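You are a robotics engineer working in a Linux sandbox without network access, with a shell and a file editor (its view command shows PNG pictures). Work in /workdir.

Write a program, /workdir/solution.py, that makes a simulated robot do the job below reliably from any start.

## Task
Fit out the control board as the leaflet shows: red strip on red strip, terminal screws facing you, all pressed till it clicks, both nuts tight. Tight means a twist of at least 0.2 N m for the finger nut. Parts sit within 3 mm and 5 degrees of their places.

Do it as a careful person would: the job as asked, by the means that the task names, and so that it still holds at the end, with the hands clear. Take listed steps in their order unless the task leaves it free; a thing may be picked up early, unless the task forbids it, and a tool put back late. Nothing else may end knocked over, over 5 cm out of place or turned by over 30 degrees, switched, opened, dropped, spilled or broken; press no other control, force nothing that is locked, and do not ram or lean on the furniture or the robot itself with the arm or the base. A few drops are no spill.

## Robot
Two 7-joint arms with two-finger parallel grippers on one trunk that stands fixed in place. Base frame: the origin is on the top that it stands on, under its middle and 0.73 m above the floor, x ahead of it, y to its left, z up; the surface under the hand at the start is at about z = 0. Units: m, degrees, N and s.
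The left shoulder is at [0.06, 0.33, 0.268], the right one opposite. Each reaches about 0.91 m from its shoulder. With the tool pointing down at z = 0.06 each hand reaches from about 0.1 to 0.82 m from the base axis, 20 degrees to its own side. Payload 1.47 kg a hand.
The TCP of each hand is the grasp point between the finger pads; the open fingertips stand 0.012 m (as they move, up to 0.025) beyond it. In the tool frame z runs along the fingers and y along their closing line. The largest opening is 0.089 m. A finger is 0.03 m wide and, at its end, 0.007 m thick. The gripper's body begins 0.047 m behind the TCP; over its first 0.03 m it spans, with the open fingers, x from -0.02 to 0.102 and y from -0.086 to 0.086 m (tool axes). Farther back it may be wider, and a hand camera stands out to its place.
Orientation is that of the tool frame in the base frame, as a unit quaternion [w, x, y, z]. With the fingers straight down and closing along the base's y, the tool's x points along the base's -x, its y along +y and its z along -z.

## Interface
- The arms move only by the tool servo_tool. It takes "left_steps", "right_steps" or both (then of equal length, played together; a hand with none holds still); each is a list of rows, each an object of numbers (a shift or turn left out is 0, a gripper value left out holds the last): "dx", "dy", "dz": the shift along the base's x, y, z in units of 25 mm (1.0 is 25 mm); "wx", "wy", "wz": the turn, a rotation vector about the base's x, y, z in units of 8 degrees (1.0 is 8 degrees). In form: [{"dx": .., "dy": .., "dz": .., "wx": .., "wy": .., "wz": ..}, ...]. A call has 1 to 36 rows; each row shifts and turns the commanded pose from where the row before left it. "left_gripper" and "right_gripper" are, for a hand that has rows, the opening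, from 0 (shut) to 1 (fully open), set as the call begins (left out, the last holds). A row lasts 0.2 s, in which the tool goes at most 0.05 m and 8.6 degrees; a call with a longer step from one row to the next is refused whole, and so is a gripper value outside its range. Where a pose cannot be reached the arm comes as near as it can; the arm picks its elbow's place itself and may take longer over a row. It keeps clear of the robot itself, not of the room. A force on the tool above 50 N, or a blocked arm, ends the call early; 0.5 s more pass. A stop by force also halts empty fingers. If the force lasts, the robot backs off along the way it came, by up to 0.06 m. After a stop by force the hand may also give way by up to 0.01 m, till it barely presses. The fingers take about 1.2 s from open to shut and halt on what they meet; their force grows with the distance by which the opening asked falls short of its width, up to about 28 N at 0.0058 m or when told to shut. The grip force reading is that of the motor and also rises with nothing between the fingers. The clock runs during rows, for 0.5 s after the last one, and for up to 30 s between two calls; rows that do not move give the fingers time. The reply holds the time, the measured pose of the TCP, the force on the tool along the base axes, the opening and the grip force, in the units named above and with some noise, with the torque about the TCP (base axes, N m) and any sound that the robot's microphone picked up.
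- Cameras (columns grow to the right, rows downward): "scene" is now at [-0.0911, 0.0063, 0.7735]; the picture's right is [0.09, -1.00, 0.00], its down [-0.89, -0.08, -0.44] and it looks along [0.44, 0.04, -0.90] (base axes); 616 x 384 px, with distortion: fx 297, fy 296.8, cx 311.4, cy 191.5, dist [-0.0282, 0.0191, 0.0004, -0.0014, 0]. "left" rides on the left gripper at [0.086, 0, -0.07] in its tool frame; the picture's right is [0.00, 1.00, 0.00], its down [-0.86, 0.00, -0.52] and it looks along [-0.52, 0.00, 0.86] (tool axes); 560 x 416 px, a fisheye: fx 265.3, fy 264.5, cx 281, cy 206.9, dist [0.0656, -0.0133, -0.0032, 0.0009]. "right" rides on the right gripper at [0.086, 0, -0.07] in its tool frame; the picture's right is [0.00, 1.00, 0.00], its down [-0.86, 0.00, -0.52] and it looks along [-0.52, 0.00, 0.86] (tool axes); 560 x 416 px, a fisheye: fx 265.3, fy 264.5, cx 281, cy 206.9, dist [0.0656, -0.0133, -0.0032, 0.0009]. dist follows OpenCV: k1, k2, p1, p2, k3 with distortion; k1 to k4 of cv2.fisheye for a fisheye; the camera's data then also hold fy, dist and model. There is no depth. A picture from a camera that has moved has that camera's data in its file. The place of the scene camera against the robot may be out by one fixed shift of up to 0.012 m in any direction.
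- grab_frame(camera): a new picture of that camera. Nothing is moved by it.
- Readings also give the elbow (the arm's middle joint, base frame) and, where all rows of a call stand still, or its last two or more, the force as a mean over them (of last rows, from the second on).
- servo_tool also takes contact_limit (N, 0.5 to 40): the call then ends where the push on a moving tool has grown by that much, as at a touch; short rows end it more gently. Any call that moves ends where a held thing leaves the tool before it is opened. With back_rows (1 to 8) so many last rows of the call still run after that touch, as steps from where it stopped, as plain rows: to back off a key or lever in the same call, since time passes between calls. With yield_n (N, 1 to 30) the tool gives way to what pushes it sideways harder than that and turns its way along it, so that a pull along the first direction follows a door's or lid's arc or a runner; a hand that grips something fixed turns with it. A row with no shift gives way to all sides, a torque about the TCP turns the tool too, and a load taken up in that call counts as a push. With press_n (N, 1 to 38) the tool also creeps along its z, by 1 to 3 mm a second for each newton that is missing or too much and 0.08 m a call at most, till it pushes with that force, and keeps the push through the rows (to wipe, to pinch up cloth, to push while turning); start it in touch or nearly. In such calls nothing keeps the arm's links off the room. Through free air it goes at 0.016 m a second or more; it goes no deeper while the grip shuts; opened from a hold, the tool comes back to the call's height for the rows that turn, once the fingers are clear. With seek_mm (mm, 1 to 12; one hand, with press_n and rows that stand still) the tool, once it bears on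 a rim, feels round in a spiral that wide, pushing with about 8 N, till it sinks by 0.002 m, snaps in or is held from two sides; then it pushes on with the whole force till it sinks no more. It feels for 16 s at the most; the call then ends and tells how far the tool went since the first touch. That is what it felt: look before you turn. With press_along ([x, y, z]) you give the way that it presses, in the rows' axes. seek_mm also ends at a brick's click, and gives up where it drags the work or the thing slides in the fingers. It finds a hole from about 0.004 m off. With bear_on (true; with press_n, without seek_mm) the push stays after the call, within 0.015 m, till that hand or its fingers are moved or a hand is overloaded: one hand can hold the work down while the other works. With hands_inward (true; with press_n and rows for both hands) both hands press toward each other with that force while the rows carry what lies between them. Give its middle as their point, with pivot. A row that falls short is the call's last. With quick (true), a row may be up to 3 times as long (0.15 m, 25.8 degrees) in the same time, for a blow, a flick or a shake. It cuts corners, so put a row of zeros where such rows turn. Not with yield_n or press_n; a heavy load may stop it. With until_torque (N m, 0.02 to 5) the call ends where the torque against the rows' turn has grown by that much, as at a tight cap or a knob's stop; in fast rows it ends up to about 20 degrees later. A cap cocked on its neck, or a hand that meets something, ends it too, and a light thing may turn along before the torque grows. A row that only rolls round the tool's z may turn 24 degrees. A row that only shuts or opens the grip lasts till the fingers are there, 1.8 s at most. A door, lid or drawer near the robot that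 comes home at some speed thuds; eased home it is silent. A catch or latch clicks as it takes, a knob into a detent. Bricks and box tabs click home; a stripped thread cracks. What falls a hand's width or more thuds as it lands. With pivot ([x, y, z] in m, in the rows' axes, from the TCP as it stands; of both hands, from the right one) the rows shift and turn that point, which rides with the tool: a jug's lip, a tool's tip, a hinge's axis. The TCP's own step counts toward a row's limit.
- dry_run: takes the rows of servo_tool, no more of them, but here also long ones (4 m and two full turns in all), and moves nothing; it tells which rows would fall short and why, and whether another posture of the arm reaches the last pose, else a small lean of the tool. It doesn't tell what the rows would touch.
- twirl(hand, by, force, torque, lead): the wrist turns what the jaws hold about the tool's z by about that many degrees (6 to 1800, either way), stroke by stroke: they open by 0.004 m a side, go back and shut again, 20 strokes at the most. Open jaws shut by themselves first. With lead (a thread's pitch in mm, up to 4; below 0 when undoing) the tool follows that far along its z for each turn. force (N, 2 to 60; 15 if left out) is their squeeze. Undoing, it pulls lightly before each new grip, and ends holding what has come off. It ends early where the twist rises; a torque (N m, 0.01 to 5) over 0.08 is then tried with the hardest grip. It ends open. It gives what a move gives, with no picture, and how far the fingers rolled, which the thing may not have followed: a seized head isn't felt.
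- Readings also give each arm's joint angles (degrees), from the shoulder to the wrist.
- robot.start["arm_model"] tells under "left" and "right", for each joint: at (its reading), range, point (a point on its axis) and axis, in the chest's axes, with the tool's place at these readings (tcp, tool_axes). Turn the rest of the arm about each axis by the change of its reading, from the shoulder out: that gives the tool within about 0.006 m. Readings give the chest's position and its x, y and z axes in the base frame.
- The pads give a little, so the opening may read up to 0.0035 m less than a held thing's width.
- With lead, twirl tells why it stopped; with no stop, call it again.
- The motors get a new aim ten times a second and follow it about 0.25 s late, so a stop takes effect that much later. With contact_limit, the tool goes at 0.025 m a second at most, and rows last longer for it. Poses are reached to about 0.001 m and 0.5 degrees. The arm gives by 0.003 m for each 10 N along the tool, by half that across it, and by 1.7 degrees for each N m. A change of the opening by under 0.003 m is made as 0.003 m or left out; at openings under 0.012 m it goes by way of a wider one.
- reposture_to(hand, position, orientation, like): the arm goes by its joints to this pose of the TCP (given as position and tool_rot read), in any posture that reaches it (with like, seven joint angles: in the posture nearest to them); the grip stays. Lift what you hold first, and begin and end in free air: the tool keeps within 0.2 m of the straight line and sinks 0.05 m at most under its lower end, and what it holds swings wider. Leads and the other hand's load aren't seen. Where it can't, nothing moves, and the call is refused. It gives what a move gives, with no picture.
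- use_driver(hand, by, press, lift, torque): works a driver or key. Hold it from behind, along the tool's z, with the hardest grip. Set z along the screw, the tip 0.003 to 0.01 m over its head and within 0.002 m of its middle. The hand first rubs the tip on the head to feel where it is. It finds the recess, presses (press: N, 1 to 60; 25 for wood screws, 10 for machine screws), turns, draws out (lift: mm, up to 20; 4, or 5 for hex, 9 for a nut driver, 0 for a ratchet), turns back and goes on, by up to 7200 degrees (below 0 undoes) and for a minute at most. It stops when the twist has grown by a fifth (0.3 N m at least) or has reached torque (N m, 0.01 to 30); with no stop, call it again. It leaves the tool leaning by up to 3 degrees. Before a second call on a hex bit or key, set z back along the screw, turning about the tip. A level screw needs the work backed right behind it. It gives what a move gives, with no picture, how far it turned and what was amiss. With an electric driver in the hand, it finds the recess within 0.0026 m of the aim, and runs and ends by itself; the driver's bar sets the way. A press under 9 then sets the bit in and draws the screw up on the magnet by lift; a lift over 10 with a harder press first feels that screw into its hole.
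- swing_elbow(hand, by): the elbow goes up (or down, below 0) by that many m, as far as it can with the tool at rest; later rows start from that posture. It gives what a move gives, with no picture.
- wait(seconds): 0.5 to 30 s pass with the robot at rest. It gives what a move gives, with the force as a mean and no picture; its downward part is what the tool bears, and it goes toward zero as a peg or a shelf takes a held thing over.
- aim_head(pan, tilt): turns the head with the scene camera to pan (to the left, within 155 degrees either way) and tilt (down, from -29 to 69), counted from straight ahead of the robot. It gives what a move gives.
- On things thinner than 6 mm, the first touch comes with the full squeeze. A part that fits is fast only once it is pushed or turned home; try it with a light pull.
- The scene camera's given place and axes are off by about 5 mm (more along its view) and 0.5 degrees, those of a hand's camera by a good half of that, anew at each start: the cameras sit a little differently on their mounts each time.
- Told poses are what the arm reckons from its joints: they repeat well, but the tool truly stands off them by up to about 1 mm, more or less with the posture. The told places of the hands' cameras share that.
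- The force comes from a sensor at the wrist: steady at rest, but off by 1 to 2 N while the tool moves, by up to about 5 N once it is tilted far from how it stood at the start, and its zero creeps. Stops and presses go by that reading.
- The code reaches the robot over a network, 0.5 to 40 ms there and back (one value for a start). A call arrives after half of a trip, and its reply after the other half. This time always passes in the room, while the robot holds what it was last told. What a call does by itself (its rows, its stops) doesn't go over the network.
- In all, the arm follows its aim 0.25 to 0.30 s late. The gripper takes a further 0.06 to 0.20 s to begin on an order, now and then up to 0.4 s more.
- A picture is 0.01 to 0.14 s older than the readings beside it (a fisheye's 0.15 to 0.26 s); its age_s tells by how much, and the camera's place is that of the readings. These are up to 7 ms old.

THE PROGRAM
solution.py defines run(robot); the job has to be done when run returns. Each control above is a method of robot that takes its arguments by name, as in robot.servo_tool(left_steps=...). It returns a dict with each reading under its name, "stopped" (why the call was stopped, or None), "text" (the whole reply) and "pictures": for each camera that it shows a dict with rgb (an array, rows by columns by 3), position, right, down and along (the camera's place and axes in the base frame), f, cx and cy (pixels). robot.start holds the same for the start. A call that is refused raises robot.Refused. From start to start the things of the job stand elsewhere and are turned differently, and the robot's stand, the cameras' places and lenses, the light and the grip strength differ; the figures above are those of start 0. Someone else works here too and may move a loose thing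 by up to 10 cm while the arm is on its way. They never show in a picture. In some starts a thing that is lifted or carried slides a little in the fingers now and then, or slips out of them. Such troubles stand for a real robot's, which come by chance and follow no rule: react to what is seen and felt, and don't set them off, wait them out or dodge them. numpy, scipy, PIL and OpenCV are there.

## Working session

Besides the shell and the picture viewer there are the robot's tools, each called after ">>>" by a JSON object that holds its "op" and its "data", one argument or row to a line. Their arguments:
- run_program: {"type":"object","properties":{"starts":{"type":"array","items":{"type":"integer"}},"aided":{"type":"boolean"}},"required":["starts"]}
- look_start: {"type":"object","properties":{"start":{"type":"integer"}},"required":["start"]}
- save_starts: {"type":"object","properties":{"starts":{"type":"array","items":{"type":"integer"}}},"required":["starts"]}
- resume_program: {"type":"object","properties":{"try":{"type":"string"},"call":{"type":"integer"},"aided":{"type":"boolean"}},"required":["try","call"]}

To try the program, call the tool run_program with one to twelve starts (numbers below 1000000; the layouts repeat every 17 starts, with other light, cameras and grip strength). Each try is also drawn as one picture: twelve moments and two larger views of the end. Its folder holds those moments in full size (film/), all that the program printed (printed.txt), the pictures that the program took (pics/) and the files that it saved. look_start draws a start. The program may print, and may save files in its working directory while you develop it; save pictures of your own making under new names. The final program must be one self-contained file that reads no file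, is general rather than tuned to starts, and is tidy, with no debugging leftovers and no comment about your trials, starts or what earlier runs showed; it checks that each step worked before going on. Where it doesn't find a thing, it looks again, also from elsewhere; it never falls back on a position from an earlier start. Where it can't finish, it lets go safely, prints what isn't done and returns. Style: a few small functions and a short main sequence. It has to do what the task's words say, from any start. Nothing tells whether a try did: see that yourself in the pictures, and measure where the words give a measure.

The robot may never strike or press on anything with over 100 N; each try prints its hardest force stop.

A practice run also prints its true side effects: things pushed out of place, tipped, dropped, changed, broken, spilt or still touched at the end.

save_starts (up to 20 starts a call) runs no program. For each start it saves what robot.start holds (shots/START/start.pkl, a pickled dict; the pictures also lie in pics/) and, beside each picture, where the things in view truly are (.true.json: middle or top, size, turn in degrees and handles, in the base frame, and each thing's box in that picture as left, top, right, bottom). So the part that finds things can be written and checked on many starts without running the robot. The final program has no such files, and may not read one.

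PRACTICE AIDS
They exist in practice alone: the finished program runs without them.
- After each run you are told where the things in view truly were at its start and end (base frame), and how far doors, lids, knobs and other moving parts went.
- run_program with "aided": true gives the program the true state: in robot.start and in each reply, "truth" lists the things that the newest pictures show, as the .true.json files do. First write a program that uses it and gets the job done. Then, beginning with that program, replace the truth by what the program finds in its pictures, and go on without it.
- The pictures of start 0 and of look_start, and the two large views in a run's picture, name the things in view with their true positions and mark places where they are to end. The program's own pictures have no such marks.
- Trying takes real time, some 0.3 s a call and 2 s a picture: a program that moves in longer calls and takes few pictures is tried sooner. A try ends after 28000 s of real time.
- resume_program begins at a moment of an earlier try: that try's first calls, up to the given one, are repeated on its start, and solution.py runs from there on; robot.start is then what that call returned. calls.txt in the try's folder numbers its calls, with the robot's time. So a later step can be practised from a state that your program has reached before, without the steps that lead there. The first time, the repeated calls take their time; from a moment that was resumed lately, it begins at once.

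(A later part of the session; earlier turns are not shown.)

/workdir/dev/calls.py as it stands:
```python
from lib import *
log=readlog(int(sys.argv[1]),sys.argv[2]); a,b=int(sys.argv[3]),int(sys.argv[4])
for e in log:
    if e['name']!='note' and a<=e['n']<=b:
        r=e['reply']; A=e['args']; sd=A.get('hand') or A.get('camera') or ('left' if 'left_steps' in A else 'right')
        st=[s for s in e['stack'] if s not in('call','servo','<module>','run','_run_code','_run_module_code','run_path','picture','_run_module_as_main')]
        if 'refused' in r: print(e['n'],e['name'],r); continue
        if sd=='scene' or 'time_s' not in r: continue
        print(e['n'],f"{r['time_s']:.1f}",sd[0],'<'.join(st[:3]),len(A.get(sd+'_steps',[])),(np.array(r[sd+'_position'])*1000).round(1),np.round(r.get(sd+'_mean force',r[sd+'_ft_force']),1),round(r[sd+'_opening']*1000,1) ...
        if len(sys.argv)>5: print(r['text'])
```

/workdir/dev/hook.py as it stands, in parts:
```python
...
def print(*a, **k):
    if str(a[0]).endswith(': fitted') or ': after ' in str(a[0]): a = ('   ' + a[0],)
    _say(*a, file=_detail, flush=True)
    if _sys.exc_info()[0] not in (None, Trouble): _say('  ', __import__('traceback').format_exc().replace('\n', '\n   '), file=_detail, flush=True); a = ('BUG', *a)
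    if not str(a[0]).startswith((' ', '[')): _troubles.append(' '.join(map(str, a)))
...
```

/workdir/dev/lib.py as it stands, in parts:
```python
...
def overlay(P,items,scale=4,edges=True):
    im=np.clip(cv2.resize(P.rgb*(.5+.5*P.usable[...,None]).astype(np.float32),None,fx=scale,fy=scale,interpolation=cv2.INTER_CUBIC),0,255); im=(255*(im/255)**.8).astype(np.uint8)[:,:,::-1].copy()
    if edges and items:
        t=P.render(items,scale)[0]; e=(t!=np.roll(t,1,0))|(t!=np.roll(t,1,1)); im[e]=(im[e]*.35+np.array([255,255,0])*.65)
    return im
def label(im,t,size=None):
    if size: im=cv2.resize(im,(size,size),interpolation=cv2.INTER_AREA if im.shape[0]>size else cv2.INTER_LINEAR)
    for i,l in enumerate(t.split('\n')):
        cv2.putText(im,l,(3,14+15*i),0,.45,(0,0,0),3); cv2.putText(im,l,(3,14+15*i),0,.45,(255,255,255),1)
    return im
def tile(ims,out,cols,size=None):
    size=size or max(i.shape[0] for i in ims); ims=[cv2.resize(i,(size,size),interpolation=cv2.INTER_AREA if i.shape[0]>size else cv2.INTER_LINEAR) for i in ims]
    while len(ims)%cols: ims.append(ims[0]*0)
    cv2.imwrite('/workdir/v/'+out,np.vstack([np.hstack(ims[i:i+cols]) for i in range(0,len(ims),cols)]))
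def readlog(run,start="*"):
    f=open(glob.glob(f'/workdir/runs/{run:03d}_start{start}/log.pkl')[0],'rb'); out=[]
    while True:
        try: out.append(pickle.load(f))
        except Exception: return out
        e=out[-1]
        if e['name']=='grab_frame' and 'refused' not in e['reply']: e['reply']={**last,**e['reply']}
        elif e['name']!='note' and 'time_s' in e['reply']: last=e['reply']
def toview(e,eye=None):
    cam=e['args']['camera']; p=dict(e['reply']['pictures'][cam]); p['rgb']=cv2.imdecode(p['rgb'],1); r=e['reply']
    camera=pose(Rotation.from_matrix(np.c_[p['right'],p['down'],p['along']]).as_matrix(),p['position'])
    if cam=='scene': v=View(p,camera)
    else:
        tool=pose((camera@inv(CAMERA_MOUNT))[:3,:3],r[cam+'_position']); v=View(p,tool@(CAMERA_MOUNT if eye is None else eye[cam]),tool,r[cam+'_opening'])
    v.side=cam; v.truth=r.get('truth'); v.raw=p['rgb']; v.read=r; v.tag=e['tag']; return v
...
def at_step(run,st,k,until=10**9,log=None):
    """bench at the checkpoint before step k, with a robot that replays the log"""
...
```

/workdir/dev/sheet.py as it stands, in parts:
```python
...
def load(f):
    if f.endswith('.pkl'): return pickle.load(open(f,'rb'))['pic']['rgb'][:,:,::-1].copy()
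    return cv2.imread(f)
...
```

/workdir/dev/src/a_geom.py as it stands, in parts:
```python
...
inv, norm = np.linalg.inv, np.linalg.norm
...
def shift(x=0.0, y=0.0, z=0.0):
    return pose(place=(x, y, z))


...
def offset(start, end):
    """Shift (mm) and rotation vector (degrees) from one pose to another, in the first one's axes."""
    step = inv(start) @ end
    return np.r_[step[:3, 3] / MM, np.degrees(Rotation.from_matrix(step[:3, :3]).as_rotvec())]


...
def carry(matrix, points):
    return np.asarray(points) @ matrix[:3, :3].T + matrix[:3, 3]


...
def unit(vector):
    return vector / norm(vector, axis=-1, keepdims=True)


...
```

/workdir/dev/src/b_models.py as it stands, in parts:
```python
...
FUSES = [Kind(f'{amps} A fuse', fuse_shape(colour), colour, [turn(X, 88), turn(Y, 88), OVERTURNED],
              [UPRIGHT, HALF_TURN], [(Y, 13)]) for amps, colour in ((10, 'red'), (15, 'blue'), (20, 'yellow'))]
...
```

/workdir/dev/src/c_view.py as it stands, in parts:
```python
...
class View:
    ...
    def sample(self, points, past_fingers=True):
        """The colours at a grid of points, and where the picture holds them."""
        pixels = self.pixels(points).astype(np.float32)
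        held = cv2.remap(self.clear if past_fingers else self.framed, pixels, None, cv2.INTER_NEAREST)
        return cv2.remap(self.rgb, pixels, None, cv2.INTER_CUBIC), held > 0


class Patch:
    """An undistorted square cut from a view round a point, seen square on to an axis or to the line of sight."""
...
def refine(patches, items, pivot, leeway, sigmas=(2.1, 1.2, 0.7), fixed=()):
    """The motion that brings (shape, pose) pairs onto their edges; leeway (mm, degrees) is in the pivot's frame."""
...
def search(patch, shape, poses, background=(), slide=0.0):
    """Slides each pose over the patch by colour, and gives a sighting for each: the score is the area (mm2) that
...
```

```bash
cd /workdir/dev; export OMP_NUM_THREADS=1 OPENBLAS_NUM_THREADS=1; cat t_pop.py | head -30; python calls.py 034 132 1046 1112 | grep -v survey | cut -c1-170; python - <<'E'
from lib import *
log=readlog(34,132)
f=open('/workdir/runs/034_start132/log.pkl','rb')
while True:
    try: e=pickle.load(f)
    except Exception: break
    if e['name']=='grab_frame' and e['n']>590 and re.search('heard|pop',e['reply'].get('text','')): print(e['n'],e['reply']['text'])
ims=[]
for e in log:
    if e['name']=='grab_frame' and e['n']>590:
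        v=toview(e); p=np.array([.304,-.108,.021])
        d=norm(v.camera[:3,3]-p)
        if d<.24 and v.sample(p[None])[1].all():
            P=Patch(v,p+[0,-.013,0],.032,past_fingers=False); ims.append(label(overlay(P,[],3),f"{e['n']} {d:.2f}",300))
print(len(ims)); tile(ims[:20],'f132.png',5,300)
E
```

```text
from lib import *
for folder in sorted(f for r in sys.argv[1:] for f in glob.glob(f'/workdir/runs/{int(r):03d}_start*')):
    run,st=int(folder.split('/')[-1][:3]),int(folder.split('start')[-1])
    for l in open(folder+'/calls.txt'):
        if 'pop' in l: print(run,st,l[:200])
1046 1971.9 r look<aim<fetch 0 [161.3 104.7  69.7] [0.5 1.6 1.2] 75.5  
1047 1976.5 r move<glide<take 3 [161.1 104.3  58.2] [0.9 1.8 1.6] 52.5  
1048 1978.7 r move<feel_to<take 8 [161.1 104.7  29.9] [0.6 1.2 1.7] 52.5  
1049 1980.0 r set_opening<squeeze<take 1 [161.  104.9  30. ] [0.5 1.3 1.9] 40.0  
1050 1981.4 r move<take<take 4 [161.  104.7  39.2] [0.8 1.6 0.8] 40.0  
1051 1982.8 r move<glide<take 4 [161.3 104.7  74.8] [0.7 1.2 0.7] 40.0  
1052 1984.4 r swing_to<travel<line_up 0 [348.5 -85.9 112.9] [ 5.6 -3.5  1.3] 0.0 stopped (right hand): the held thing lef 
1053 1986.0 r empty_hands<persist<g 0 [343.5 -78.2 113.2] [0.8 1.4 1.7] 0.0  
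1054 1989.4 r swing_to<travel<park 0 [ 270.6 -579.4  329.3] [0.5 1.5 1.5] 0.0  
1056 1993.9 l move<glide<travel 5 [300.   99.8 249.6] [ 0.7 -0.9 -0.2] 88.5  
1059 1997.5 l move<glide<travel 3 [330.2 399.8 249.9] [ 0.4 -0.3 -0.5] 88.5  
1062 2000.8 l move<glide<travel 3 [220.1  89.5 250. ] [ 0.1 -0.7 -0.2] 88.5  
1064 2002.2 l move<glide<travel 3 [220.   89.8 330.1] [ 0.3 -0.3 -0.2] 88.5  
1066 2007.5 l move<glide<travel 5 [240.2 519.5 249.7] [ 0.7  0.  -0.4] 88.5  
1068 2008.8 l move<glide<travel 3 [240.3 518.8 329.9] [-0.3 -0.3 -0.4] 88.5  
1070 2012.6 l move<glide<travel 5 [329.6 220.  250. ] [ 0.6 -0.8 -0.8] 88.5  
1072 2014.0 l move<glide<travel 3 [329.4 220.2 330. ] [ 0.5 -0.3 -0.2] 88.5  
1073 2016.9 l swing_to<travel<park 0 [269.7 579.7 330.1] [ 0.4 -0.7 -0.1] 88.5  
1075 2021.7 r move<glide<travel 3 [ 299.9 -100.6  249.7] [0.9 1.  2. ] 0.0  
1078 2025.3 r move<glide<travel 3 [ 330.4 -400.1  249.6] [0.8 1.5 1.6] 0.0  
1081 2028.7 r move<glide<travel 3 [220.3 -90.  249.8] [0.7 1.2 2.2] 0.0  
1084 2033.8 r move<glide<travel 3 [ 240.2 -520.   250.4] [0.8 1.4 0.6] 0.0  
1087 2037.2 r move<glide<travel 3 [ 330.  -220.2  250. ] [0.6 0.7 1. ] 0.0  
1089 2046.2 r swing_to<travel<close_view 0 [282.2  -2.4 135.1] [0.5 1.3 1.4] 0.0  
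1090 2048.5 r move<glide<close_view 3 [283.1  -3.5 135.5] [0.8 1.4 1.4] 88.7  
1091 2048.5 r look<close_view<study 0 [283.1  -3.5 135.5] [0.8 1.4 1.4] 88.7  
1092 2062.0 r swing_to<travel<close_view 0 [318.9 -10.8 139.7] [0.9 1.1 0.6] 88.7  
1093 2063.2 r move<glide<close_view 3 [318.8 -10.9 139.7] [0.8 1.1 0.5] 88.7  
1094 2063.2 r look<close_view<study 0 [318.8 -10.9 139.7] [0.8 1.1 0.5] 88.7  
1095 2094.4 r set_opening<spread<aim 1 [318.8 -10.9 139.7] [0.8 1.2 0.2] 78.8  
1096 2095.5 r swing_to<travel<aim 0 [315.3  -6.8  68.2] [ 1.   0.9 -0.2] 78.8  
1097 2096.7 r move<glide<travel 3 [315.1  -6.6  68.4] [1.2 1.  0.2] 78.8  
1098 2096.7 r look<aim<fetch 0 [315.1  -6.6  68.4] [1.2 1.  0.2] 78.8  
1099 2126.7 r move<glide<take 3 [315.   -6.5  56.4] [ 1.   1.5 -0.2] 56.0  
1100 2128.9 r move<feel_to<take 8 [314.9  -6.7  28.3] [0.7 1.  0.2] 56.0  
1101 2130.6 r set_opening<squeeze<take 1 [314.9  -6.7  28.4] [0.8 1.1 0.3] 44.0  
1102 2132.0 r move<take<take 4 [315.   -6.5  37.9] [ 1.5  1.3 -0.7] 44.0  
1103 2133.2 r move<glide<take 3 [314.6  -6.5  73.7] [ 1.2  1.2 -0.7] 44.0  
1104 2156.4 r swing_to<travel<set_down 0 [230.2  20.1  73. ] [ 0.9  1.1 -0.2] 44.0  
1105 2159.4 r move<feel_to<set_down 12 [230.4  20.1  31.3] [0.6 1.5 0. ] 44.0  
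1106 2161.2 r move<feel_to<set_down 6 [230.8  20.4  28. ] [1.1 1.2 3. ] 44.0  
1107 2162.3 r set_opening<let_go<set_down 1 [230.7  20.1  27.6] [1.  1.4 1.2] 54.0  
1108 2163.7 r move<glide<let_go 4 [230.6  20.   73.3] [0.6 1.3 0.3] 54.0  
1109 2165.5 r swing_to<travel<close_view 0 [232.   14.6 157.1] [0.8 1.6 1.4] 54.0  
1110 2167.3 r move<glide<close_view 3 [232.   14.6 156.8] [0.8 1.6 1.1] 88.7  
1111 2167.3 r look<close_view<study 0 [232.   14.6 156.8] [0.8 1.6 1.1] 88.7  
1112 2172.0 r set_opening<spread<aim 1 [232.   14.6 156.8] [0.8 1.6 1.3] 74.7  Traceback (most recent call last):
  File "<stdin>", line 13, in <module>
  File "/workdir/dev/src/c_view.py", line 91, in sample
    held = cv2.remap(self.clear if past_fingers else self.framed, pixels, None, cv2.INTER_NEAREST)
cv2.error: OpenCV(4.12.0) /io/opencv/modules/imgproc/src/imgwarp.cpp:1821: error: (-215:Assertion failed) ((map1.type() == CV_32FC2 || map1.type() == CV_16SC2) && map2.empty()) || (map1.type() == CV_32FC1 && map2.type() == CV_32FC1) in function 'remap'
```

View /workdir/v/f132.png

```text
The path /workdir/v/f132.png does not exist. Please provide a valid path.
```

```bash
cd /workdir/dev; export OMP_NUM_THREADS=1 OPENBLAS_NUM_THREADS=1; cat > t_f132.py <<'E'
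from lib import *
log=readlog(34,132)
ims=[]
for e in log:
    if e['name']=='grab_frame' and e['n']>590:
        v=toview(e); p=np.array([.304,-.108,.021])
        d=norm(v.camera[:3,3]-p)
        if d<.26 and v.sample(p[None,None])[1].all():
            P=Patch(v,p+[0,-.013,0],.032,past_fingers=False); ims.append(label(overlay(P,[],3),f"{e['n']} {d:.2f}",300))
print(len(ims)); tile(ims[:25],'f132.png',5,300)
E
python t_f132.py; grep -n -i "pop\|snap\|thud" ../runs/034_start132/calls.txt | head -3
```

```text
22
```

View /workdir/v/f132.png

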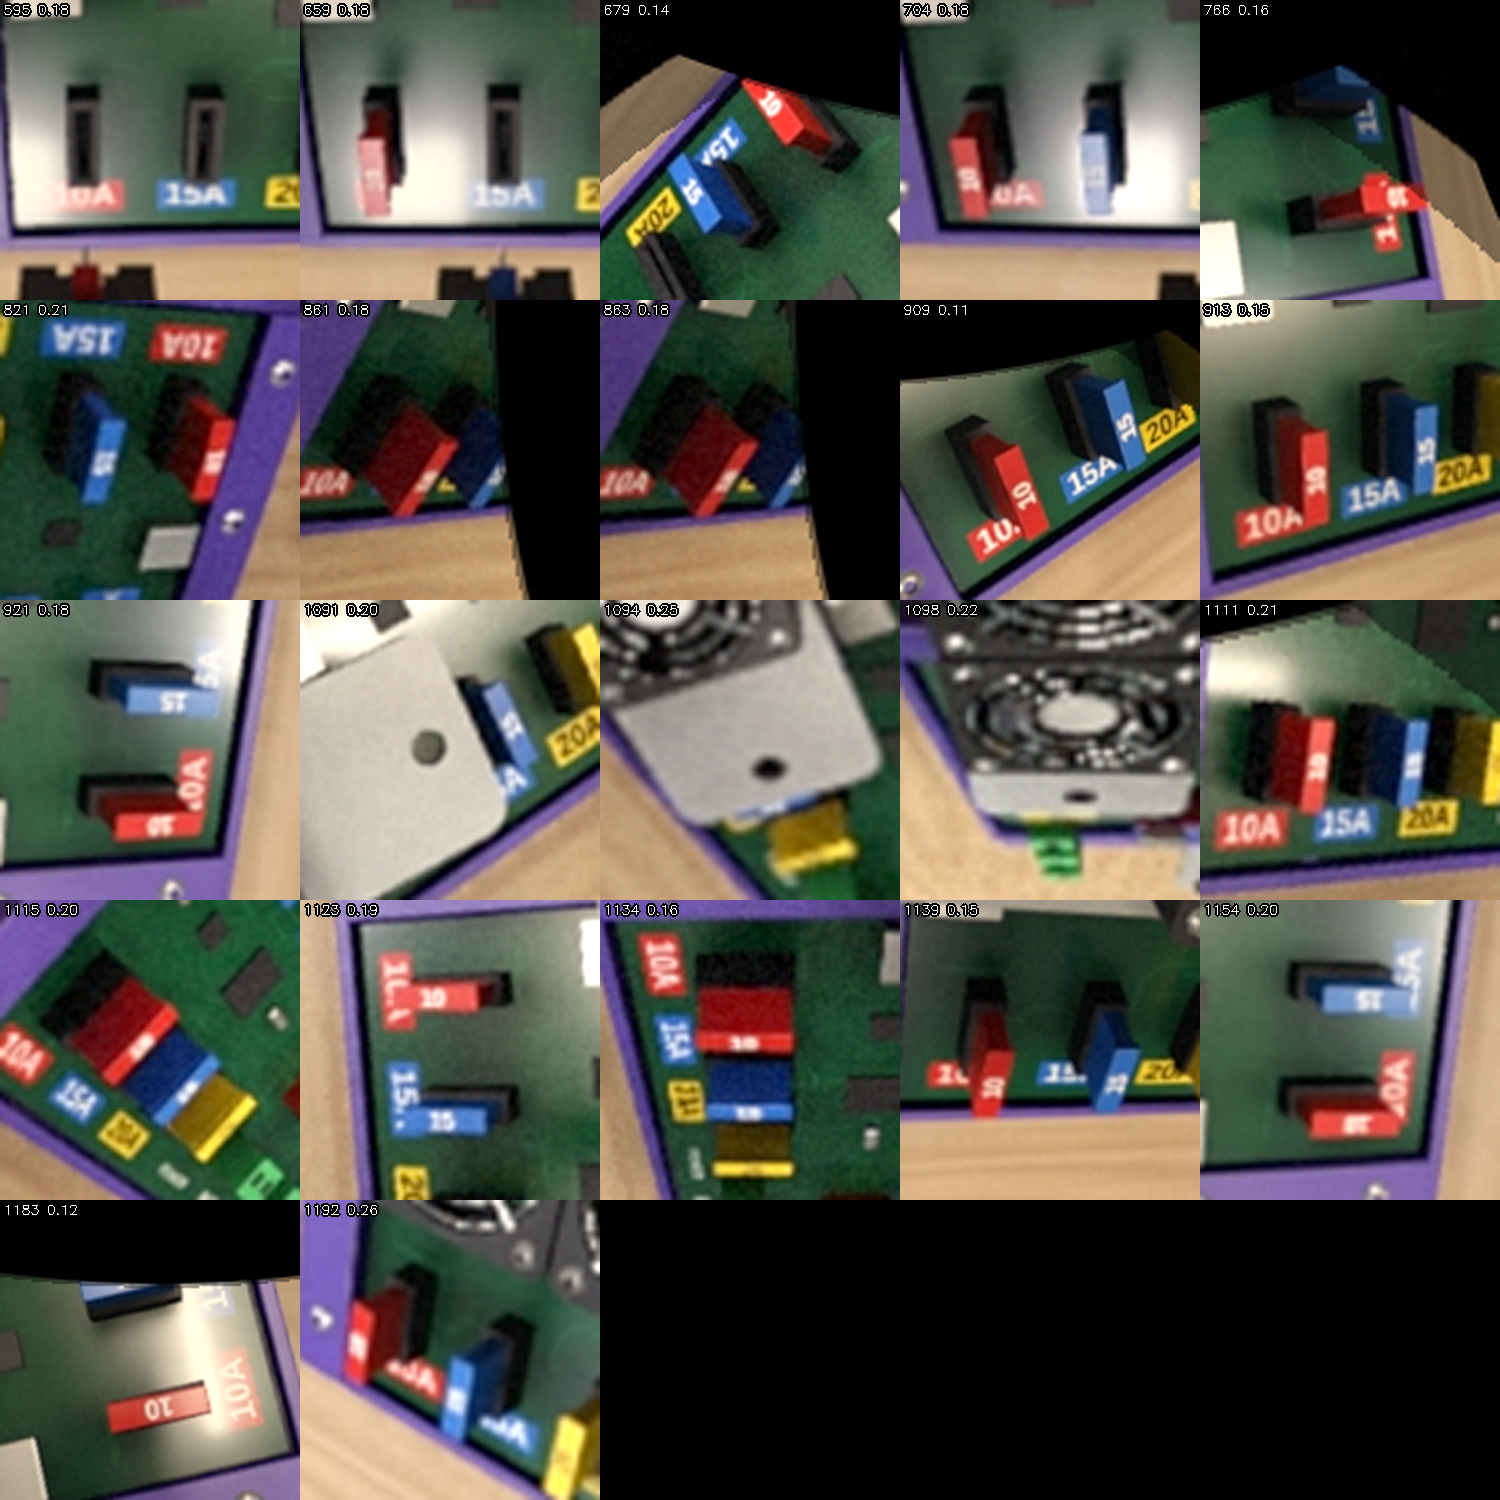

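```bash
cd /workdir/dev; export OMP_NUM_THREADS=1 OPENBLAS_NUM_THREADS=1; cat > t_f132.py <<'E'
from lib import *
log=readlog(34,132)
eyes=[e for e in log if e['name']=='note' and e['what']=='prepared'][0]['data']['eyes']
b=at_step(34,132,13,log=log)
for ns in ((861,863,909,913,921),(1111,1115,1123,1139,1154,1192),(1134,1183,1111,1123)):
    V=[toview(e,eyes) for e in log if e['name']=='grab_frame' and e['n'] in ns]
    out=[]
    for k in range(3):
        shape,placed=[(s,p) for s,p in b.assembly if s is FUSES[k].shape][0]
        others=[(s,p) for s,p in b.assembly if s is not shape]
        mid=carry(placed,shape.middle)
        res=[]
        pats=[]
        # board aligned per view, then the fuse alone
        Ps=[Patch(v,mid,.024,pitch=.024/90) for v in V]
        m=refine(Ps,[(shape,placed)],shift(*mid),(2,2,2,3,3,4),fixed=others)
        out.append(offset(shift(*mid),m@shift(*mid)).round(2))
    print(ns); [print('  ',FUSES[k].name,o) for k,o in enumerate(out)]
E
python t_f132.py; python calls.py 034 132 595 604 | cut -c1-150;  python calls.py 034 132 659 668 | cut -c1-150
```

```text
(861, 863, 909, 913, 921)
   10 A fuse [-0.77  0.04  0.86 -1.07 -0.77 -0.74]
   15 A fuse [-0.71 -0.03  0.04 -0.78  0.59 -0.68]
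   20 A fuse [-0.82  0.11 -0.31 -1.45  1.26 -0.34]
(1111, 1115, 1123, 1139, 1154, 1192)
   10 A fuse [-0.68  0.32  0.72  0.55  0.34 -2.03]
   15 A fuse [-0.98  0.15  0.03 -0.53  1.29 -1.41]
   20 A fuse [-0.54  0.22 -0.23 -0.35  0.86 -0.43]
(1134, 1183, 1111, 1123)
   10 A fuse [-1.14 -0.06  0.64 -0.49  0.74 -1.84]
   15 A fuse [-1.16 -0.19  0.05 -1.63 -0.01 -0.18]
   20 A fuse [-1.22 -0.28 -0.79  0.81 -0.07  0.52]
595 1145.3 l look<track_board<g 0 [ 305.4 -108.9  103.2] [ 0.4 -0.6 -0.2] 5.3  
596 1148.4 l move<feel_to<enter 10 [ 305.2 -108.8   60.7] [ 0.2 -0.6  0. ] 5.3  
597 1149.4 l move<glide<enter 2 [ 305.4 -109.    58.8] [ 0.  -0.3 -0.1] 5.3  
598 1151.6 l move<enter<g 8 [ 305.6 -108.8   55.7] [-0.9  1.9  5.4] 5.3  
599 1153.4 l press<press_home<g 6 [ 305.4 -108.7   55.6] [-1.   2.2  9.2] 5.3  
600 1155.2 l press<press_home<g 6 [ 303.7 -107.9   49.9] [-1.3  1.  15. ] 5.3  
601 1157.0 l press<press_home<g 6 [ 303.7 -107.8   49.7] [ 1.5 -2.6  5.1] 5.3  
602 1159.0 l set_opening<press_home<g 1 [ 303.7 -107.8   49.7] [ 0.4 -0.5  0.1] 10.7  
603 1159.8 l set_opening<let_go<fit_part 1 [ 303.7 -107.8   49.7] [ 0.4 -0.4 -0. ] 10.7  
604 1161.2 l move<glide<let_go 4 [ 303.3 -105.5   91.4] [ 0.1 -0.1 -0.4] 10.7  
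659 1262.7 l look<track_board<g 0 [ 305.  -133.9  103.1] [ 0.3 -0.   0. ] 5.3  
660 1266.0 l move<feel_to<enter 10 [ 305.1 -134.    60.3] [ 0.3 -0.4 -0.1] 5.3  
661 1266.9 l move<glide<enter 2 [ 305.  -134.    58.4] [ 0.5 -0.2  0.1] 5.3  
662 1268.9 l move<enter<g 7 [ 305.6 -134.5   55.3] [-0.6  1.5  5.2] 5.3  
663 1270.7 l press<press_home<g 6 [ 305.4 -134.5   55.2] [-0.9  1.5  9. ] 5.3  
664 1272.5 l press<press_home<g 6 [ 304.3 -134.3   49.4] [-1.   1.  15.3] 5.3  
665 1274.3 l press<press_home<g 6 [ 304.2 -134.2   49.4] [ 1.3 -2.4  5.5] 5.3  
666 1275.9 l set_opening<press_home<g 1 [ 304.2 -134.2   49.3] [ 0.3 -0.5  0. ] 10.7  
667 1276.7 l set_opening<let_go<fit_part 1 [ 304.3 -134.2   49.4] [ 0.3 -0.4 -0.1] 10.7  
668 1278.1 l move<glide<let_go 4 [ 302.5 -131.7   91. ] [ 0.4 -0.1 -0.3] 10.7  
```

```bash
cd /workdir/dev; export OMP_NUM_THREADS=1 OPENBLAS_NUM_THREADS=1; cat > t_fh.py <<'E'
from lib import *
for st in map(int,sys.argv[1:]):
    log=readlog(34,st)
    eyes=[e for e in log if e['name']=='note' and e['what']=='prepared'][0]['data']['eyes']
    b=at_step(34,st,13,log=log); n0=pickle.loads(zlib.decompress(open(f'/workdir/runs/034_start{st}/cp_s10.pkl','rb').read()))['n']
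    c=carry(b.board,np.array([-.036,.046,.021]))
    V=[]
    for e in log:
        if e['name']=='grab_frame' and e['n']>n0 and e['args']['camera']!='scene':
            p=e['reply']['pictures'][e['args']['camera']]
            d=norm(np.array(p['position'])-c)
            if d<.24 and unit(c-np.array(p['position']))@np.array(p['along'])>.7:
                v=toview(e,eyes)
                if v.sample(c+np.mgrid[-1:2,-2:3,:1].T[0]*.018)[1].all(): V.append((d,e['n'],v))
    V=[v for _,_,v in sorted(V,key=lambda x:x[0])[:8]]
    out=[]
    for k in range(3):
        shape,placed=[(s,p) for s,p in b.assembly if s is FUSES[k].shape][0]
        others=[(s,p) for s,p in b.assembly if s is not shape]
        mid=carry(placed,shape.middle)
        m=refine([Patch(v,mid,.024,pitch=.024/90) for v in V],[(shape,placed)],shift(*mid),(2,2,2,3,3,4),fixed=others)
        out.append(offset(shift(*mid),m@shift(*mid))[2].round(2))
    print(st,len(V),np.array(out),flush=True)
E
(python t_fh.py 127 128 129 130 131 & python t_fh.py 132 133 134 135; wait) 2>&1 | sort; grep -rn "pop" old/src_run20/*.py | head -5; ls ../runs | head -60 | tr '\n' ' '
```

```text
127 3 [-0.97 -0.55 -0.51]
128 5 [-0.18 -0.23 -0.24]
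129 6 [-0.39 -0.27 -0.52]
130 8 [ 0.27 -0.04  0.03]
131 6 [-0.28 -0.42 -0.37]
132 8 [ 0.41 -0.4  -0.54]
133 5 [-0.42 -0.22 -0.56]
134 1 [-0.45  0.4   1.77]
135 7 [-0.18 -0.33 -0.22]
old/src_run20/c_view.py:246:        body = covers.pop('wood') < 1
old/src_run20/j_main.py:49:            steps.pop(0)
002_start0 004_start0 005_start0 006_start0 007_start0 008_start12 008_start3 008_start5 009_start1 009_start10 009_start13 009_start14 009_start15 009_start2 009_start4 009_start7 009_start9 010_start0 011_start0 012_start0 013_start0 014_start0 015_start0 016_start0 016_start1 016_start2 016_start5 017_start1 018_start0 018_start1 018_start2 018_start3 018_start4 018_start5 019_start4 020_start10 020_start11 020_start12 020_start13 020_start14 020_start6 020_start7 020_start8 020_start9 021_start0 021_start1 021_start2 021_start3 022_start18 022_start20 022_start26 022_start27 022_start30 022_start31 022_start32 022_start33 022_start63 023_start19 023_start21 023_start22 
```

```bash
cd /workdir/dev; export OMP_NUM_THREADS=1 OPENBLAS_NUM_THREADS=1; cat > t_pp.py <<'E'
import pickle,glob,re,numpy as np,sys
for folder in sorted(glob.glob('/workdir/runs/0*')):
    run=int(folder.split('/')[-1][:3])
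    if run<16: continue
    try: f=open(folder+'/log.pkl','rb')
    except Exception: continue
    seen={}; ev=[]
    while True:
        try: e=pickle.load(f)
        except Exception: break
        if e['name']=='note': continue
        r=e['reply']
        if e['name']!='grab_frame':
            h=' '.join(re.findall('^heard.*',r.get('text',''),re.M))
            if 'pop' in h: ev.append(f"POP@{e.get('n')} {h} {[s for s in e['stack'] if s not in('call','servo')][:2]}")
        for t in r.get('truth') or []:
            if ('fuse' in t['name'] or 'terminal' in t['name']) and .0195<t['centre'][2]<.025 and t.get('tilt',0)<8:
                k=(t['name'],round(t['centre'][1]/.013))
                s=(t['centre'][2],t['yaw'],t.get('tilt'),tuple(t.get('foot_top_z',())))
                if seen.get(k)!=s:
                    seen[k]=s
                    if s[0]>.0215: ev.append(f"{e.get('n')} {t['name']} {s}")
    if ev: print(folder[-12:],ev[:8])
E
python t_pp.py | cut -c1-420
```

```text
s/018_start0 ['765 terminal block (0.024, -90.0, 2, (0.013, 0.035))', '766 terminal block (0.022, -90.0, 1, (0.011, 0.032))', '803 terminal block (0.022, -90.0, 1, (0.011, 0.032))', '854 terminal block (0.024, -90.0, 3, (0.013, 0.035))']
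s/018_start1 ['716 terminal block (0.024, -90.0, 1, (0.013, 0.035))', '717 terminal block (0.022, -90.0, 1, (0.011, 0.032))', '758 terminal block (0.022, -90.0, 1, (0.011, 0.032))', '797 terminal block (0.024, -90.0, 4, (0.013, 0.035))', '798 terminal block (0.022, -90.0, 2, (0.011, 0.033))']
s/018_start5 ['827 terminal block (0.022, -90.0, 1, (0.011, 0.032))', '880 terminal block (0.024, -90.0, 3, (0.013, 0.035))', '881 terminal block (0.022, -90.0, 2, (0.011, 0.033))', '932 terminal block (0.022, -90.0, 1, (0.011, 0.032))']
/020_start11 ['760 terminal block (0.024, -89.0, 0, (0.014, 0.035))', '761 terminal block (0.022, -89.0, 1, (0.011, 0.032))', '862 terminal block (0.024, -89.0, 2, (0.013, 0.035))']
/020_start12 ["POP@358 heard: pop ['move', 'retreating']", '572 ten amp fuse (0.023, -90.0, 2, (0.013, 0.032))', '819 terminal block (0.024, -90.0, 1, (0.013, 0.035))', '820 terminal block (0.022, -90.0, 2, (0.011, 0.033))', '870 terminal block (0.022, -90.0, 0, (0.011, 0.032))', '929 terminal block (0.024, -90.0, 1, (0.013, 0.035))', '930 terminal block (0.022, -90.0, 1, (0.011, 0.032))']
/020_start13 ['794 terminal block (0.023, -90.0, 1, (0.012, 0.034))', '795 terminal block (0.022, -90.0, 1, (0.011, 0.032))', '830 terminal block (0.024, -90.0, 1, (0.013, 0.035))', '1004 terminal block (0.024, 90.0, 3, (0.013, 0.035))']
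/020_start14 ['794 terminal block (0.023, -91.0, 1, (0.013, 0.034))', '795 terminal block (0.022, -90.0, 1, (0.011, 0.032))', '833 terminal block (0.024, -91.0, 1, (0.013, 0.034))', '834 terminal block (0.022, -90.0, 1, (0.011, 0.032))', '1006 terminal block (0.024, 90.0, 3, (0.013, 0.035))']
s/020_start6 ['646 ten amp fuse (0.024, -90.0, 2, (0.014, 0.034))', '833 fifteen amp fuse (0.024, -90.0, 2, (0.014, 0.034))', '890 twenty amp fuse (0.024, 90.0, 1, (0.014, 0.034))', '1031 terminal block (0.024, -90.0, 1, (0.013, 0.034))', '1032 terminal block (0.022, -90.0, 1, (0.011, 0.032))', '1069 terminal block (0.024, -90.0, 1, (0.013, 0.034))', '1070 terminal block (0.022, -90.0, 0, (0.011, 0.032))', '1138 term
s/020_start7 ['778 twenty amp fuse (0.024, -90.0, 1, (0.014, 0.034))', '817 terminal block (0.023, -90.0, 2, (0.013, 0.034))', '818 terminal block (0.022, -90.0, 1, (0.011, 0.032))', '860 terminal block (0.022, -90.0, 3, (0.011, 0.033))', '915 terminal block (0.023, -90.0, 1, (0.012, 0.034))', '916 terminal block (0.022, -90.0, 1, (0.011, 0.032))']
s/020_start8 ['586 twenty amp fuse (0.024, 90.0, 2, (0.014, 0.034))', '733 terminal block (0.024, -90.0, 1, (0.013, 0.034))']
/022_start18 ['731 terminal block (0.022, -90.0, 1, (0.011, 0.032))', '775 terminal block (0.024, -90.0, 1, (0.013, 0.035))', '776 terminal block (0.022, -90.0, 1, (0.011, 0.032))']
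/022_start26 ['614 terminal block (0.024, -90.0, 0, (0.014, 0.035))', '615 terminal block (0.022, -90.0, 0, (0.011, 0.032))', '655 terminal block (0.024, -90.0, 1, (0.013, 0.034))', '695 terminal block (0.024, -90.0, 1, (0.013, 0.035))', '696 terminal block (0.022, -90.0, 1, (0.011, 0.032))']
/022_start27 ['750 terminal block (0.022, -90.0, 1, (0.011, 0.032))', '866 terminal block (0.023, -90.0, 1, (0.013, 0.034))', '867 terminal block (0.022, -90.0, 1, (0.011, 0.032))', '910 terminal block (0.022, -90.0, 1, (0.011, 0.032))']
/022_start30 ['910 terminal block (0.024, -90.0, 1, (0.013, 0.034))', '911 terminal block (0.022, -90.0, 0, (0.011, 0.032))', '948 terminal block (0.023, -90.0, 1, (0.013, 0.034))', '949 terminal block (0.022, -90.0, 0, (0.011, 0.032))', '1011 terminal block (0.022, -90.0, 3, (0.011, 0.033))']
/022_start31 ['863 ten amp fuse (0.024, -91.0, 1, (0.014, 0.034))', '1066 terminal block (0.024, -90.0, 1, (0.013, 0.034))', '1067 terminal block (0.022, -90.0, 1, (0.011, 0.032))', '1107 terminal block (0.024, -90.0, 1, (0.014, 0.035))', '1108 terminal block (0.022, -90.0, 1, (0.011, 0.032))', '1271 terminal block (0.024, -90.0, 1, (0.014, 0.035))', '1272 terminal block (0.022, -90.0, 0, (0.011, 0.032))']
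/022_start33 ['670 terminal block (0.022, -90.0, 2, (0.011, 0.033))', '708 terminal block (0.024, -90.0, 3, (0.013, 0.035))', '709 terminal block (0.022, -90.0, 3, (0.011, 0.033))', '749 terminal block (0.023, -90.0, 2, (0.012, 0.034))']
/022_start63 ['672 terminal block (0.024, -90.0, 2, (0.014, 0.035))', '673 terminal block (0.022, -90.0, 2, (0.011, 0.033))', '771 terminal block (0.024, -90.0, 4, (0.013, 0.035))', '772 terminal block (0.022, -90.0, 2, (0.011, 0.032))']
/024_start19 ['1090 terminal block (0.023, -90.0, 1, (0.013, 0.034))', '1091 terminal block (0.022, -90.0, 1, (0.011, 0.032))', '1151 terminal block (0.022, -90.0, 1, (0.011, 0.032))', '1203 terminal block (0.023, -90.0, 1, (0.013, 0.034))', '1204 terminal block (0.022, -90.0, 1, (0.011, 0.032))']
/024_start21 ['1243 twenty amp fuse (0.024, -90.0, 1, (0.015, 0.034))', '1350 terminal block (0.024, -90.0, 1, (0.013, 0.034))', '1351 terminal block (0.022, -90.0, 1, (0.011, 0.032))', '1534 terminal block (0.022, -90.0, 1, (0.011, 0.033))', '1635 terminal block (0.022, -91.0, 2, (0.011, 0.033))']
025_start101 ["POP@752 heard: pop ['press', 'press_home']"]
/026_start18 ['143 terminal block (0.022, -90.0, 1, (0.011, 0.032))']
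/026_start20 ['425 terminal block (0.022, -90.0, 2, (0.011, 0.032))']
/026_start22 ['179 terminal block (0.024, -90.0, 1, (0.014, 0.035))', '180 terminal block (0.022, -90.0, 1, (0.011, 0.032))']
/026_start23 ['137 terminal block (0.022, -89.0, 0, (0.011, 0.032))']
/026_start24 ['155 terminal block (0.024, -90.0, 2, (0.013, 0.035))', '156 terminal block (0.022, -90.0, 1, (0.011, 0.032))']
/026_start25 ['143 terminal block (0.022, -91.0, 2, (0.011, 0.033))']
/026_start26 ['206 terminal block (0.022, -90.0, 1, (0.011, 0.032))']
/026_start28 ['265 terminal block (0.023, -90.0, 1, (0.012, 0.034))', "POP@267 heard: pop ['press', 'press_home']", '267 terminal block (0.022, -90.0, 1, (0.011, 0.033))', '268 terminal block (0.022, -90.0, 0, (0.011, 0.032))', '269 terminal block (0.022, -90.0, 2, (0.011, 0.033))']
/026_start29 ['160 terminal block (0.024, -90.0, 2, (0.013, 0.034))', '161 terminal block (0.022, -90.0, 1, (0.011, 0.032))']
034_start131 ["POP@546 heard: pop ['move', 'retreating']"]
```

```bash
cd /workdir/dev; ls; cat mk.sh; cat src/f_find.py
```

```text
base.py
base2.py
board.json
boardposes.pkl
cal0.pkl
cal0left.pkl
cal0right.pkl
calls.py
cam.py
carry.py
corr.pkl
corr0.npy
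corr0left.npy
corr0right.npy
drops.py
e1.py
e2.py
e3.py
e4.py
e5.py
ed.py
f_board.py
f_board2.py
f_cal.py
f_parts.py
fs.py
gs.py
h.py
hook.py
kin.py
lib.py
mk.sh
mv.py
old
refusals.py
selfc.py
sheet.py
short.py
slides.py
src
stops.py
t1.py
t2.py
t3.py
t_a.py
t_b.py
t_b112.py
t_ba.py
t_br.py
t_br2.py
t_c.py
t_d.py
t_dry.py
t_dry2.py
t_dry3.py
t_dry4.py
t_dry5.py
t_e.py
t_f.py
t_f132.py
t_fh.py
t_fin.py
t_fing.py
t_g.py
t_h.py
t_ho.py
t_i.py
t_id.py
t_id2.py
t_id3.py
t_j.py
t_k.py
t_kin.py
t_l.py
t_lay.py
t_m.py
t_m2.py
t_n.py
t_nut.py
t_o.py
t_p.py
t_pop.py
t_pp.py
t_q.py
t_r.py
t_s.py
t_sc.py
t_sm.py
t_term.py
t_top.py
t_tw.py
t_w.py
t_z1.py
t_z2.py
t_z3.py
t_z4.py
t_z5.py
t_z6.py
t_z7.py
t_z8.py
t_z9.py
tr.sh
verify.py
why.py
x1.py
x10.py
x11.py
x12.py
x2.py
x3.py
x4.py
x5.py
x6.py
x7.py
x8.py
x9.py
#!/bin/bash
# usage: mk.sh [extra dev files]
cd /workdir/dev; cat src/*.py "$@" > ../solution.py


# ---------------------------------------------------------------- finding the parts

DOUBT = 20                            # readings of a part whose scores differ by less are not told apart
LEAST_SCORE, LEAST_MATCH = 150, 0.52  # what a close picture of a real part gives
ATTITUDES = [turn(Y, tilt) @ turn(Z, spin) for tilt in np.arange(0, 181, 22.5)
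             for spin in np.linspace(0, 360, 1 + round(14.5 * math.sin(math.radians(tilt))), endpoint=False)]
SLOPES = [turn(X, along) @ turn(Y, across + flip)
          for along in (0, 9, 18) for across in (0, -25, 25, -50, 50) for flip in (0, 180)]


def poses_at(bench, kind, point, rests, step):
    """The ways in which a part may lie round a point."""
    ground = np.median(bench.terrain.ground[bench.terrain.cells(point + np.mgrid[-2:3, -2:3, :1].T * 0.005)])
    return [shift(*point[:2], ground) @ kind.resting(rest, yaw) for rest in rests
            for yaw in range(0, 360 // (len(kind.twins) if rest[2, 2] ** 2 > 0.99 else 1), step)]


def glimpses(bench, kind):
    """Points, not yet visited, at which the part's colour stands out, the plainest first."""
    found = []
    for patch in map(overview, bench.views):
        merit = np.maximum(patch.unexplained(bench.fixed) - patch.unlike(kind.colour), 0) * patch.usable
        merit = blur(merit, min(kind.shape.radius, 0.06) / 3.5 / patch.pitch)
        peaks = (merit == cv2.dilate(merit, np.ones((9, 9), np.uint8))) & (merit > 0.08)
        found += zip(merit[peaks], patch.points()[peaks])
    points = []
    for _, point in sorted(found, key=lambda entry: -entry[0]):
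        if ((np.abs(point - bench.board[:3, 3])[:2] < WORK_AREA).all() and bench.terrain.may_bear(point)
                and is_apart(point, points, kind.shape.radius * 0.9) and is_apart(point, bench.visited, 0.016)):
            points.append(point)
    return points


def leads(bench, kind, thorough):
    """Points at which the pictures of the table seem to show a part: those on the board, then the likeliest."""
    found, radius = [], kind.shape.radius
    for point in glimpses(bench, kind)[:25]:
        poses = poses_at(bench, kind, point, kind.rests[:None if thorough else 2], 10 if kind is BRIDGE else 30)
        results = [best(search(patch, kind.shape, poses, bench.fixed, radius * 0.7))
                   for patch in patches_at(bench.views, point, radius * 1.7 + 0.008, 2, Z, min(radius / 16, 2 * MM))]
        if results:
            score, match = np.mean([result[:2] for result in results], 0)
            if score > (10 if thorough else 25) and match > (0.25 if thorough else 0.45):
                middle = Part(kind, results[0].pose).middle
                found.append((match + bench.is_over_board(middle) - bench.setbacks(middle) / 2, middle))
    return [point for _, point in sorted(found, key=lambda entry: -entry[0])]


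def close_view(bench, point, radius, along=0 * X):
    """A picture of what lies at a point, from as near as a hand can easily get, and along some line if it can."""
    options = []
    for arm, distance, side, pitch in itertools.product(bench.arms, (0.06, 0.09, 0.13, 0.2), range(0, 360, 30),
                                                        (0, 20, -20, 40)):
        tool = pointing_down(point, side, pitch) @ shift(-0.035, 0, -max(distance, radius * 1.2))
        joints = arm.posture(tool)
        if joints is not None:
            cost = 30 * distance + abs(pitch) / 40 - 12 * abs(unit((tool @ arm.eye)[:3, 3] - point) @ along)
            options.append((cost + arm.effort(joints) + bench.misgivings(tool) + bench.chance.random() / 2,
                            arm, tool, joints))
    for _, arm, tool, joints in sorted(options, key=lambda option: option[0]):
        sight = np.linspace(point + 0.012 * Z, (tool @ arm.eye)[:3, 3], 30)[3:]
        if arm.can_pass(joints) and arm.room(joints, FULL_OPENING) > 0.005 and bench.terrain.clearance(sight, 2) > 0:
            with contextlib.suppress(Trouble), bench.attempting(tool):
                arm.travel(tool, settle=0)
                arm.glide(tool, opening=FULL_OPENING)
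                return arm.look()
    raise Trouble('no hand gets near enough to look')


def guesses_at(bench, view, point, wanted):
    """The likeliest readings of what lies at a point, each either way round, among the parts whose colour shows."""
    radius, found = max(wanted.shape.radius, 0.018), []
    patch, core = (Patch(view, point, size, Z, min(radius / 22, 2 * MM)) for size in (radius * 1.8, radius * 0.9))
    for kind in KINDS:
        if kind is wanted or BRIDGE not in (kind, wanted) and np.mean(core.unlike(kind.colour) < 0.3) > 0.02:
            for rest in kind.rests:
                poses = poses_at(bench, kind, point, [rest], 5 if kind is BRIDGE else 20)
                sightings = list(search(patch, kind.shape, poses, bench.fixed, radius * 0.55))
                first = best(sightings)
                turned = best(other for other in sightings if norm(offset(first.pose, other.pose)[3:]) > 130)
                found += [Part(kind, placed, score) for score, _, placed in (first, turned) if score]
    return sorted(found, key=lambda part: -part.score)[:8]


def leaning_guesses(bench, views, point, kind):
    """The likeliest readings of a part that may lean on something; two pictures give its attitude and its height."""
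    radius, guesses = kind.shape.radius, []
    poses = poses_at(bench, kind, point, *((SLOPES, 8) if kind is BRIDGE else (ATTITUDES, 20)))
    patches = [Patch(view, point, radius * 1.9, Z, min(radius / 20, 2.5 * MM)) for view in views]
    searches = [search(patch, kind.shape, poses, bench.fixed, radius * 0.9) for patch in patches]
    for sightings in sorted(zip(*searches), key=lambda sightings: -sum(sighting.score for sighting in sightings))[:8]:
        middles = [Part(kind, sighting.pose).middle for sighting in sightings]
        middle = crossing([view.camera[:3, 3] for view in views], middles)
        guesses.append(Part(kind, shift(*middle - middles[0]) @ sightings[0].pose))
    return guesses


def evidence(patch, shape, placed, background):
    """The score, by colours and by edges, and the match that a patch gives a shape at a pose."""
    score, match, _ = best(search(patch, shape, [placed], background))
    with_it, without = (compare(patch, [scene], 0.7)[2] for scene in ([(shape, placed), *background], background))
    return score + 0.5 * (with_it - without) * (patch.pitch / MM) ** 2, match


def grounded(part):
    """The part, brought onto the table's top if it is just over it, and with a lower score if it was under it."""
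    gap = carry(part.pose, part.kind.shape.corners)[:, 2].min() / MM
    if gap < 3:
        part.pose = shift(z=(np.clip(gap, -0.7, 0.7) - gap) * MM) @ part.pose
        part.score += 15 * min(gap + 1.2, 0)
    return part


def identify(bench, views, guesses):
    """Fits each guess to the pictures. Gives the different ones that the latest picture shows, the best first."""
    if not guesses:
        return []
    point, radius = guesses[0].middle, max(guesses[0].kind.shape.radius * 1.1, 0.024)
    patches = [Patch(view, point, radius, pitch=radius / 90) for view in views]
    leeway = (3, 3, 0.5, 2, 2, 10) if len(views) == 1 else (3, 3, 1.5, 5, 5, 10)
    found = []
    for guess in guesses:
        placed = refine(patches, [guess.item], shift(*guess.middle), leeway, fixed=bench.fixed) @ guess.pose
        scores, matches = zip(*(evidence(patch, guess.kind.shape, placed, bench.fixed) for patch in patches))
        if max(matches) > 0.35 and scores[-1] > 30:
            found.append(grounded(Part(guess.kind, placed, sum(scores), max(matches))))
    found.sort(key=lambda part: -part.score)
    return [part for rank, part in enumerate(found) if not any(map(part.lies_like, found[:rank]))]


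def study(bench, point, kind, rigour):
    """Looks closely at what lies at a point; from aside too if it may lean, or while two readings of it fit alike."""
    def convincing(guesses):
        least = LEAST_SCORE * len(views) * (6 if kind is BRIDGE else 1)
        shares = [min(guess.score / least, guess.match / LEAST_MATCH) for guess in guesses]
        return guesses if shares and shares[0] > rigour else []

    views = [close_view(bench, point, kind.shape.radius)]
    lying = identify(bench, views, guesses_at(bench, views[0], point, kind))
    guesses = convincing(lying)
    if bench.is_over_board(point, kind.shape.radius / 2) or not guesses and rigour < 1:
        aside = unit(np.cross(views[0].camera[:3, 3] - point, Z))
        views.append(close_view(bench, point, kind.shape.radius, aside))
        guesses = convincing(identify(bench, views, leaning_guesses(bench, views, point, kind) + lying[:3]))
    for axis in range(3):
        rivals = [guess for guess in guesses if guess.score > guesses[0].score - DOUBT]
        if len(rivals) > 1 and any(rival.kind is kind for rival in rivals) and abs(rivals[0].pose[2, axis]) < 0.7:
            views.append(close_view(bench, rivals[0].middle, kind.shape.radius, rivals[0].pose[:3, axis]))
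            guesses = identify(bench, views, guesses[:4])
    note_part(bench, point, guesses[:1])
    return views, guesses


def find(bench, kind, seat):
    """Looks for a loose part: on its seat if something has gone wrong there, and over the whole table again if need
    be. Gives close pictures and their readings."""
    left_behind = [Part(kind, seat).middle] if bench.setbacks(seat[:3, 3]) else []
    for sweep, rigour in enumerate((1, 0.95, 0.85, 0.6)):
        if sweep or not bench.views:
            survey(bench, stray=min(sweep / 2, 1))
            map_loose(bench, bench.views)
        known = [part.middle for part in bench.parts if part.kind is kind and bench.setbacks(part.middle) < 3]
        tried = []
        seen = (point for thorough in (False, True)[:1 + (sweep > 0)] for point in leads(bench, kind, thorough)[:4])
        for point in itertools.chain(left_behind, known, seen):
            if is_apart(point, tried, 0.012):
                tried.append(point)
                with contextlib.suppress(Trouble):
                    views, guesses = study(bench, point, kind, rigour)
                    if guesses and guesses[0].kind is kind:
                        return views, guesses
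    raise Trouble(f'no loose {kind.name} is to be found')


def note_part(bench, point, parts):
    """Replaces what was known of a point by the parts that lie there now."""
    points = [point, *(part.middle for part in parts)]
    bench.visited += points
    bench.parts = [*parts, *(part for part in bench.parts if is_apart(part.middle, points, 0.012))]
```

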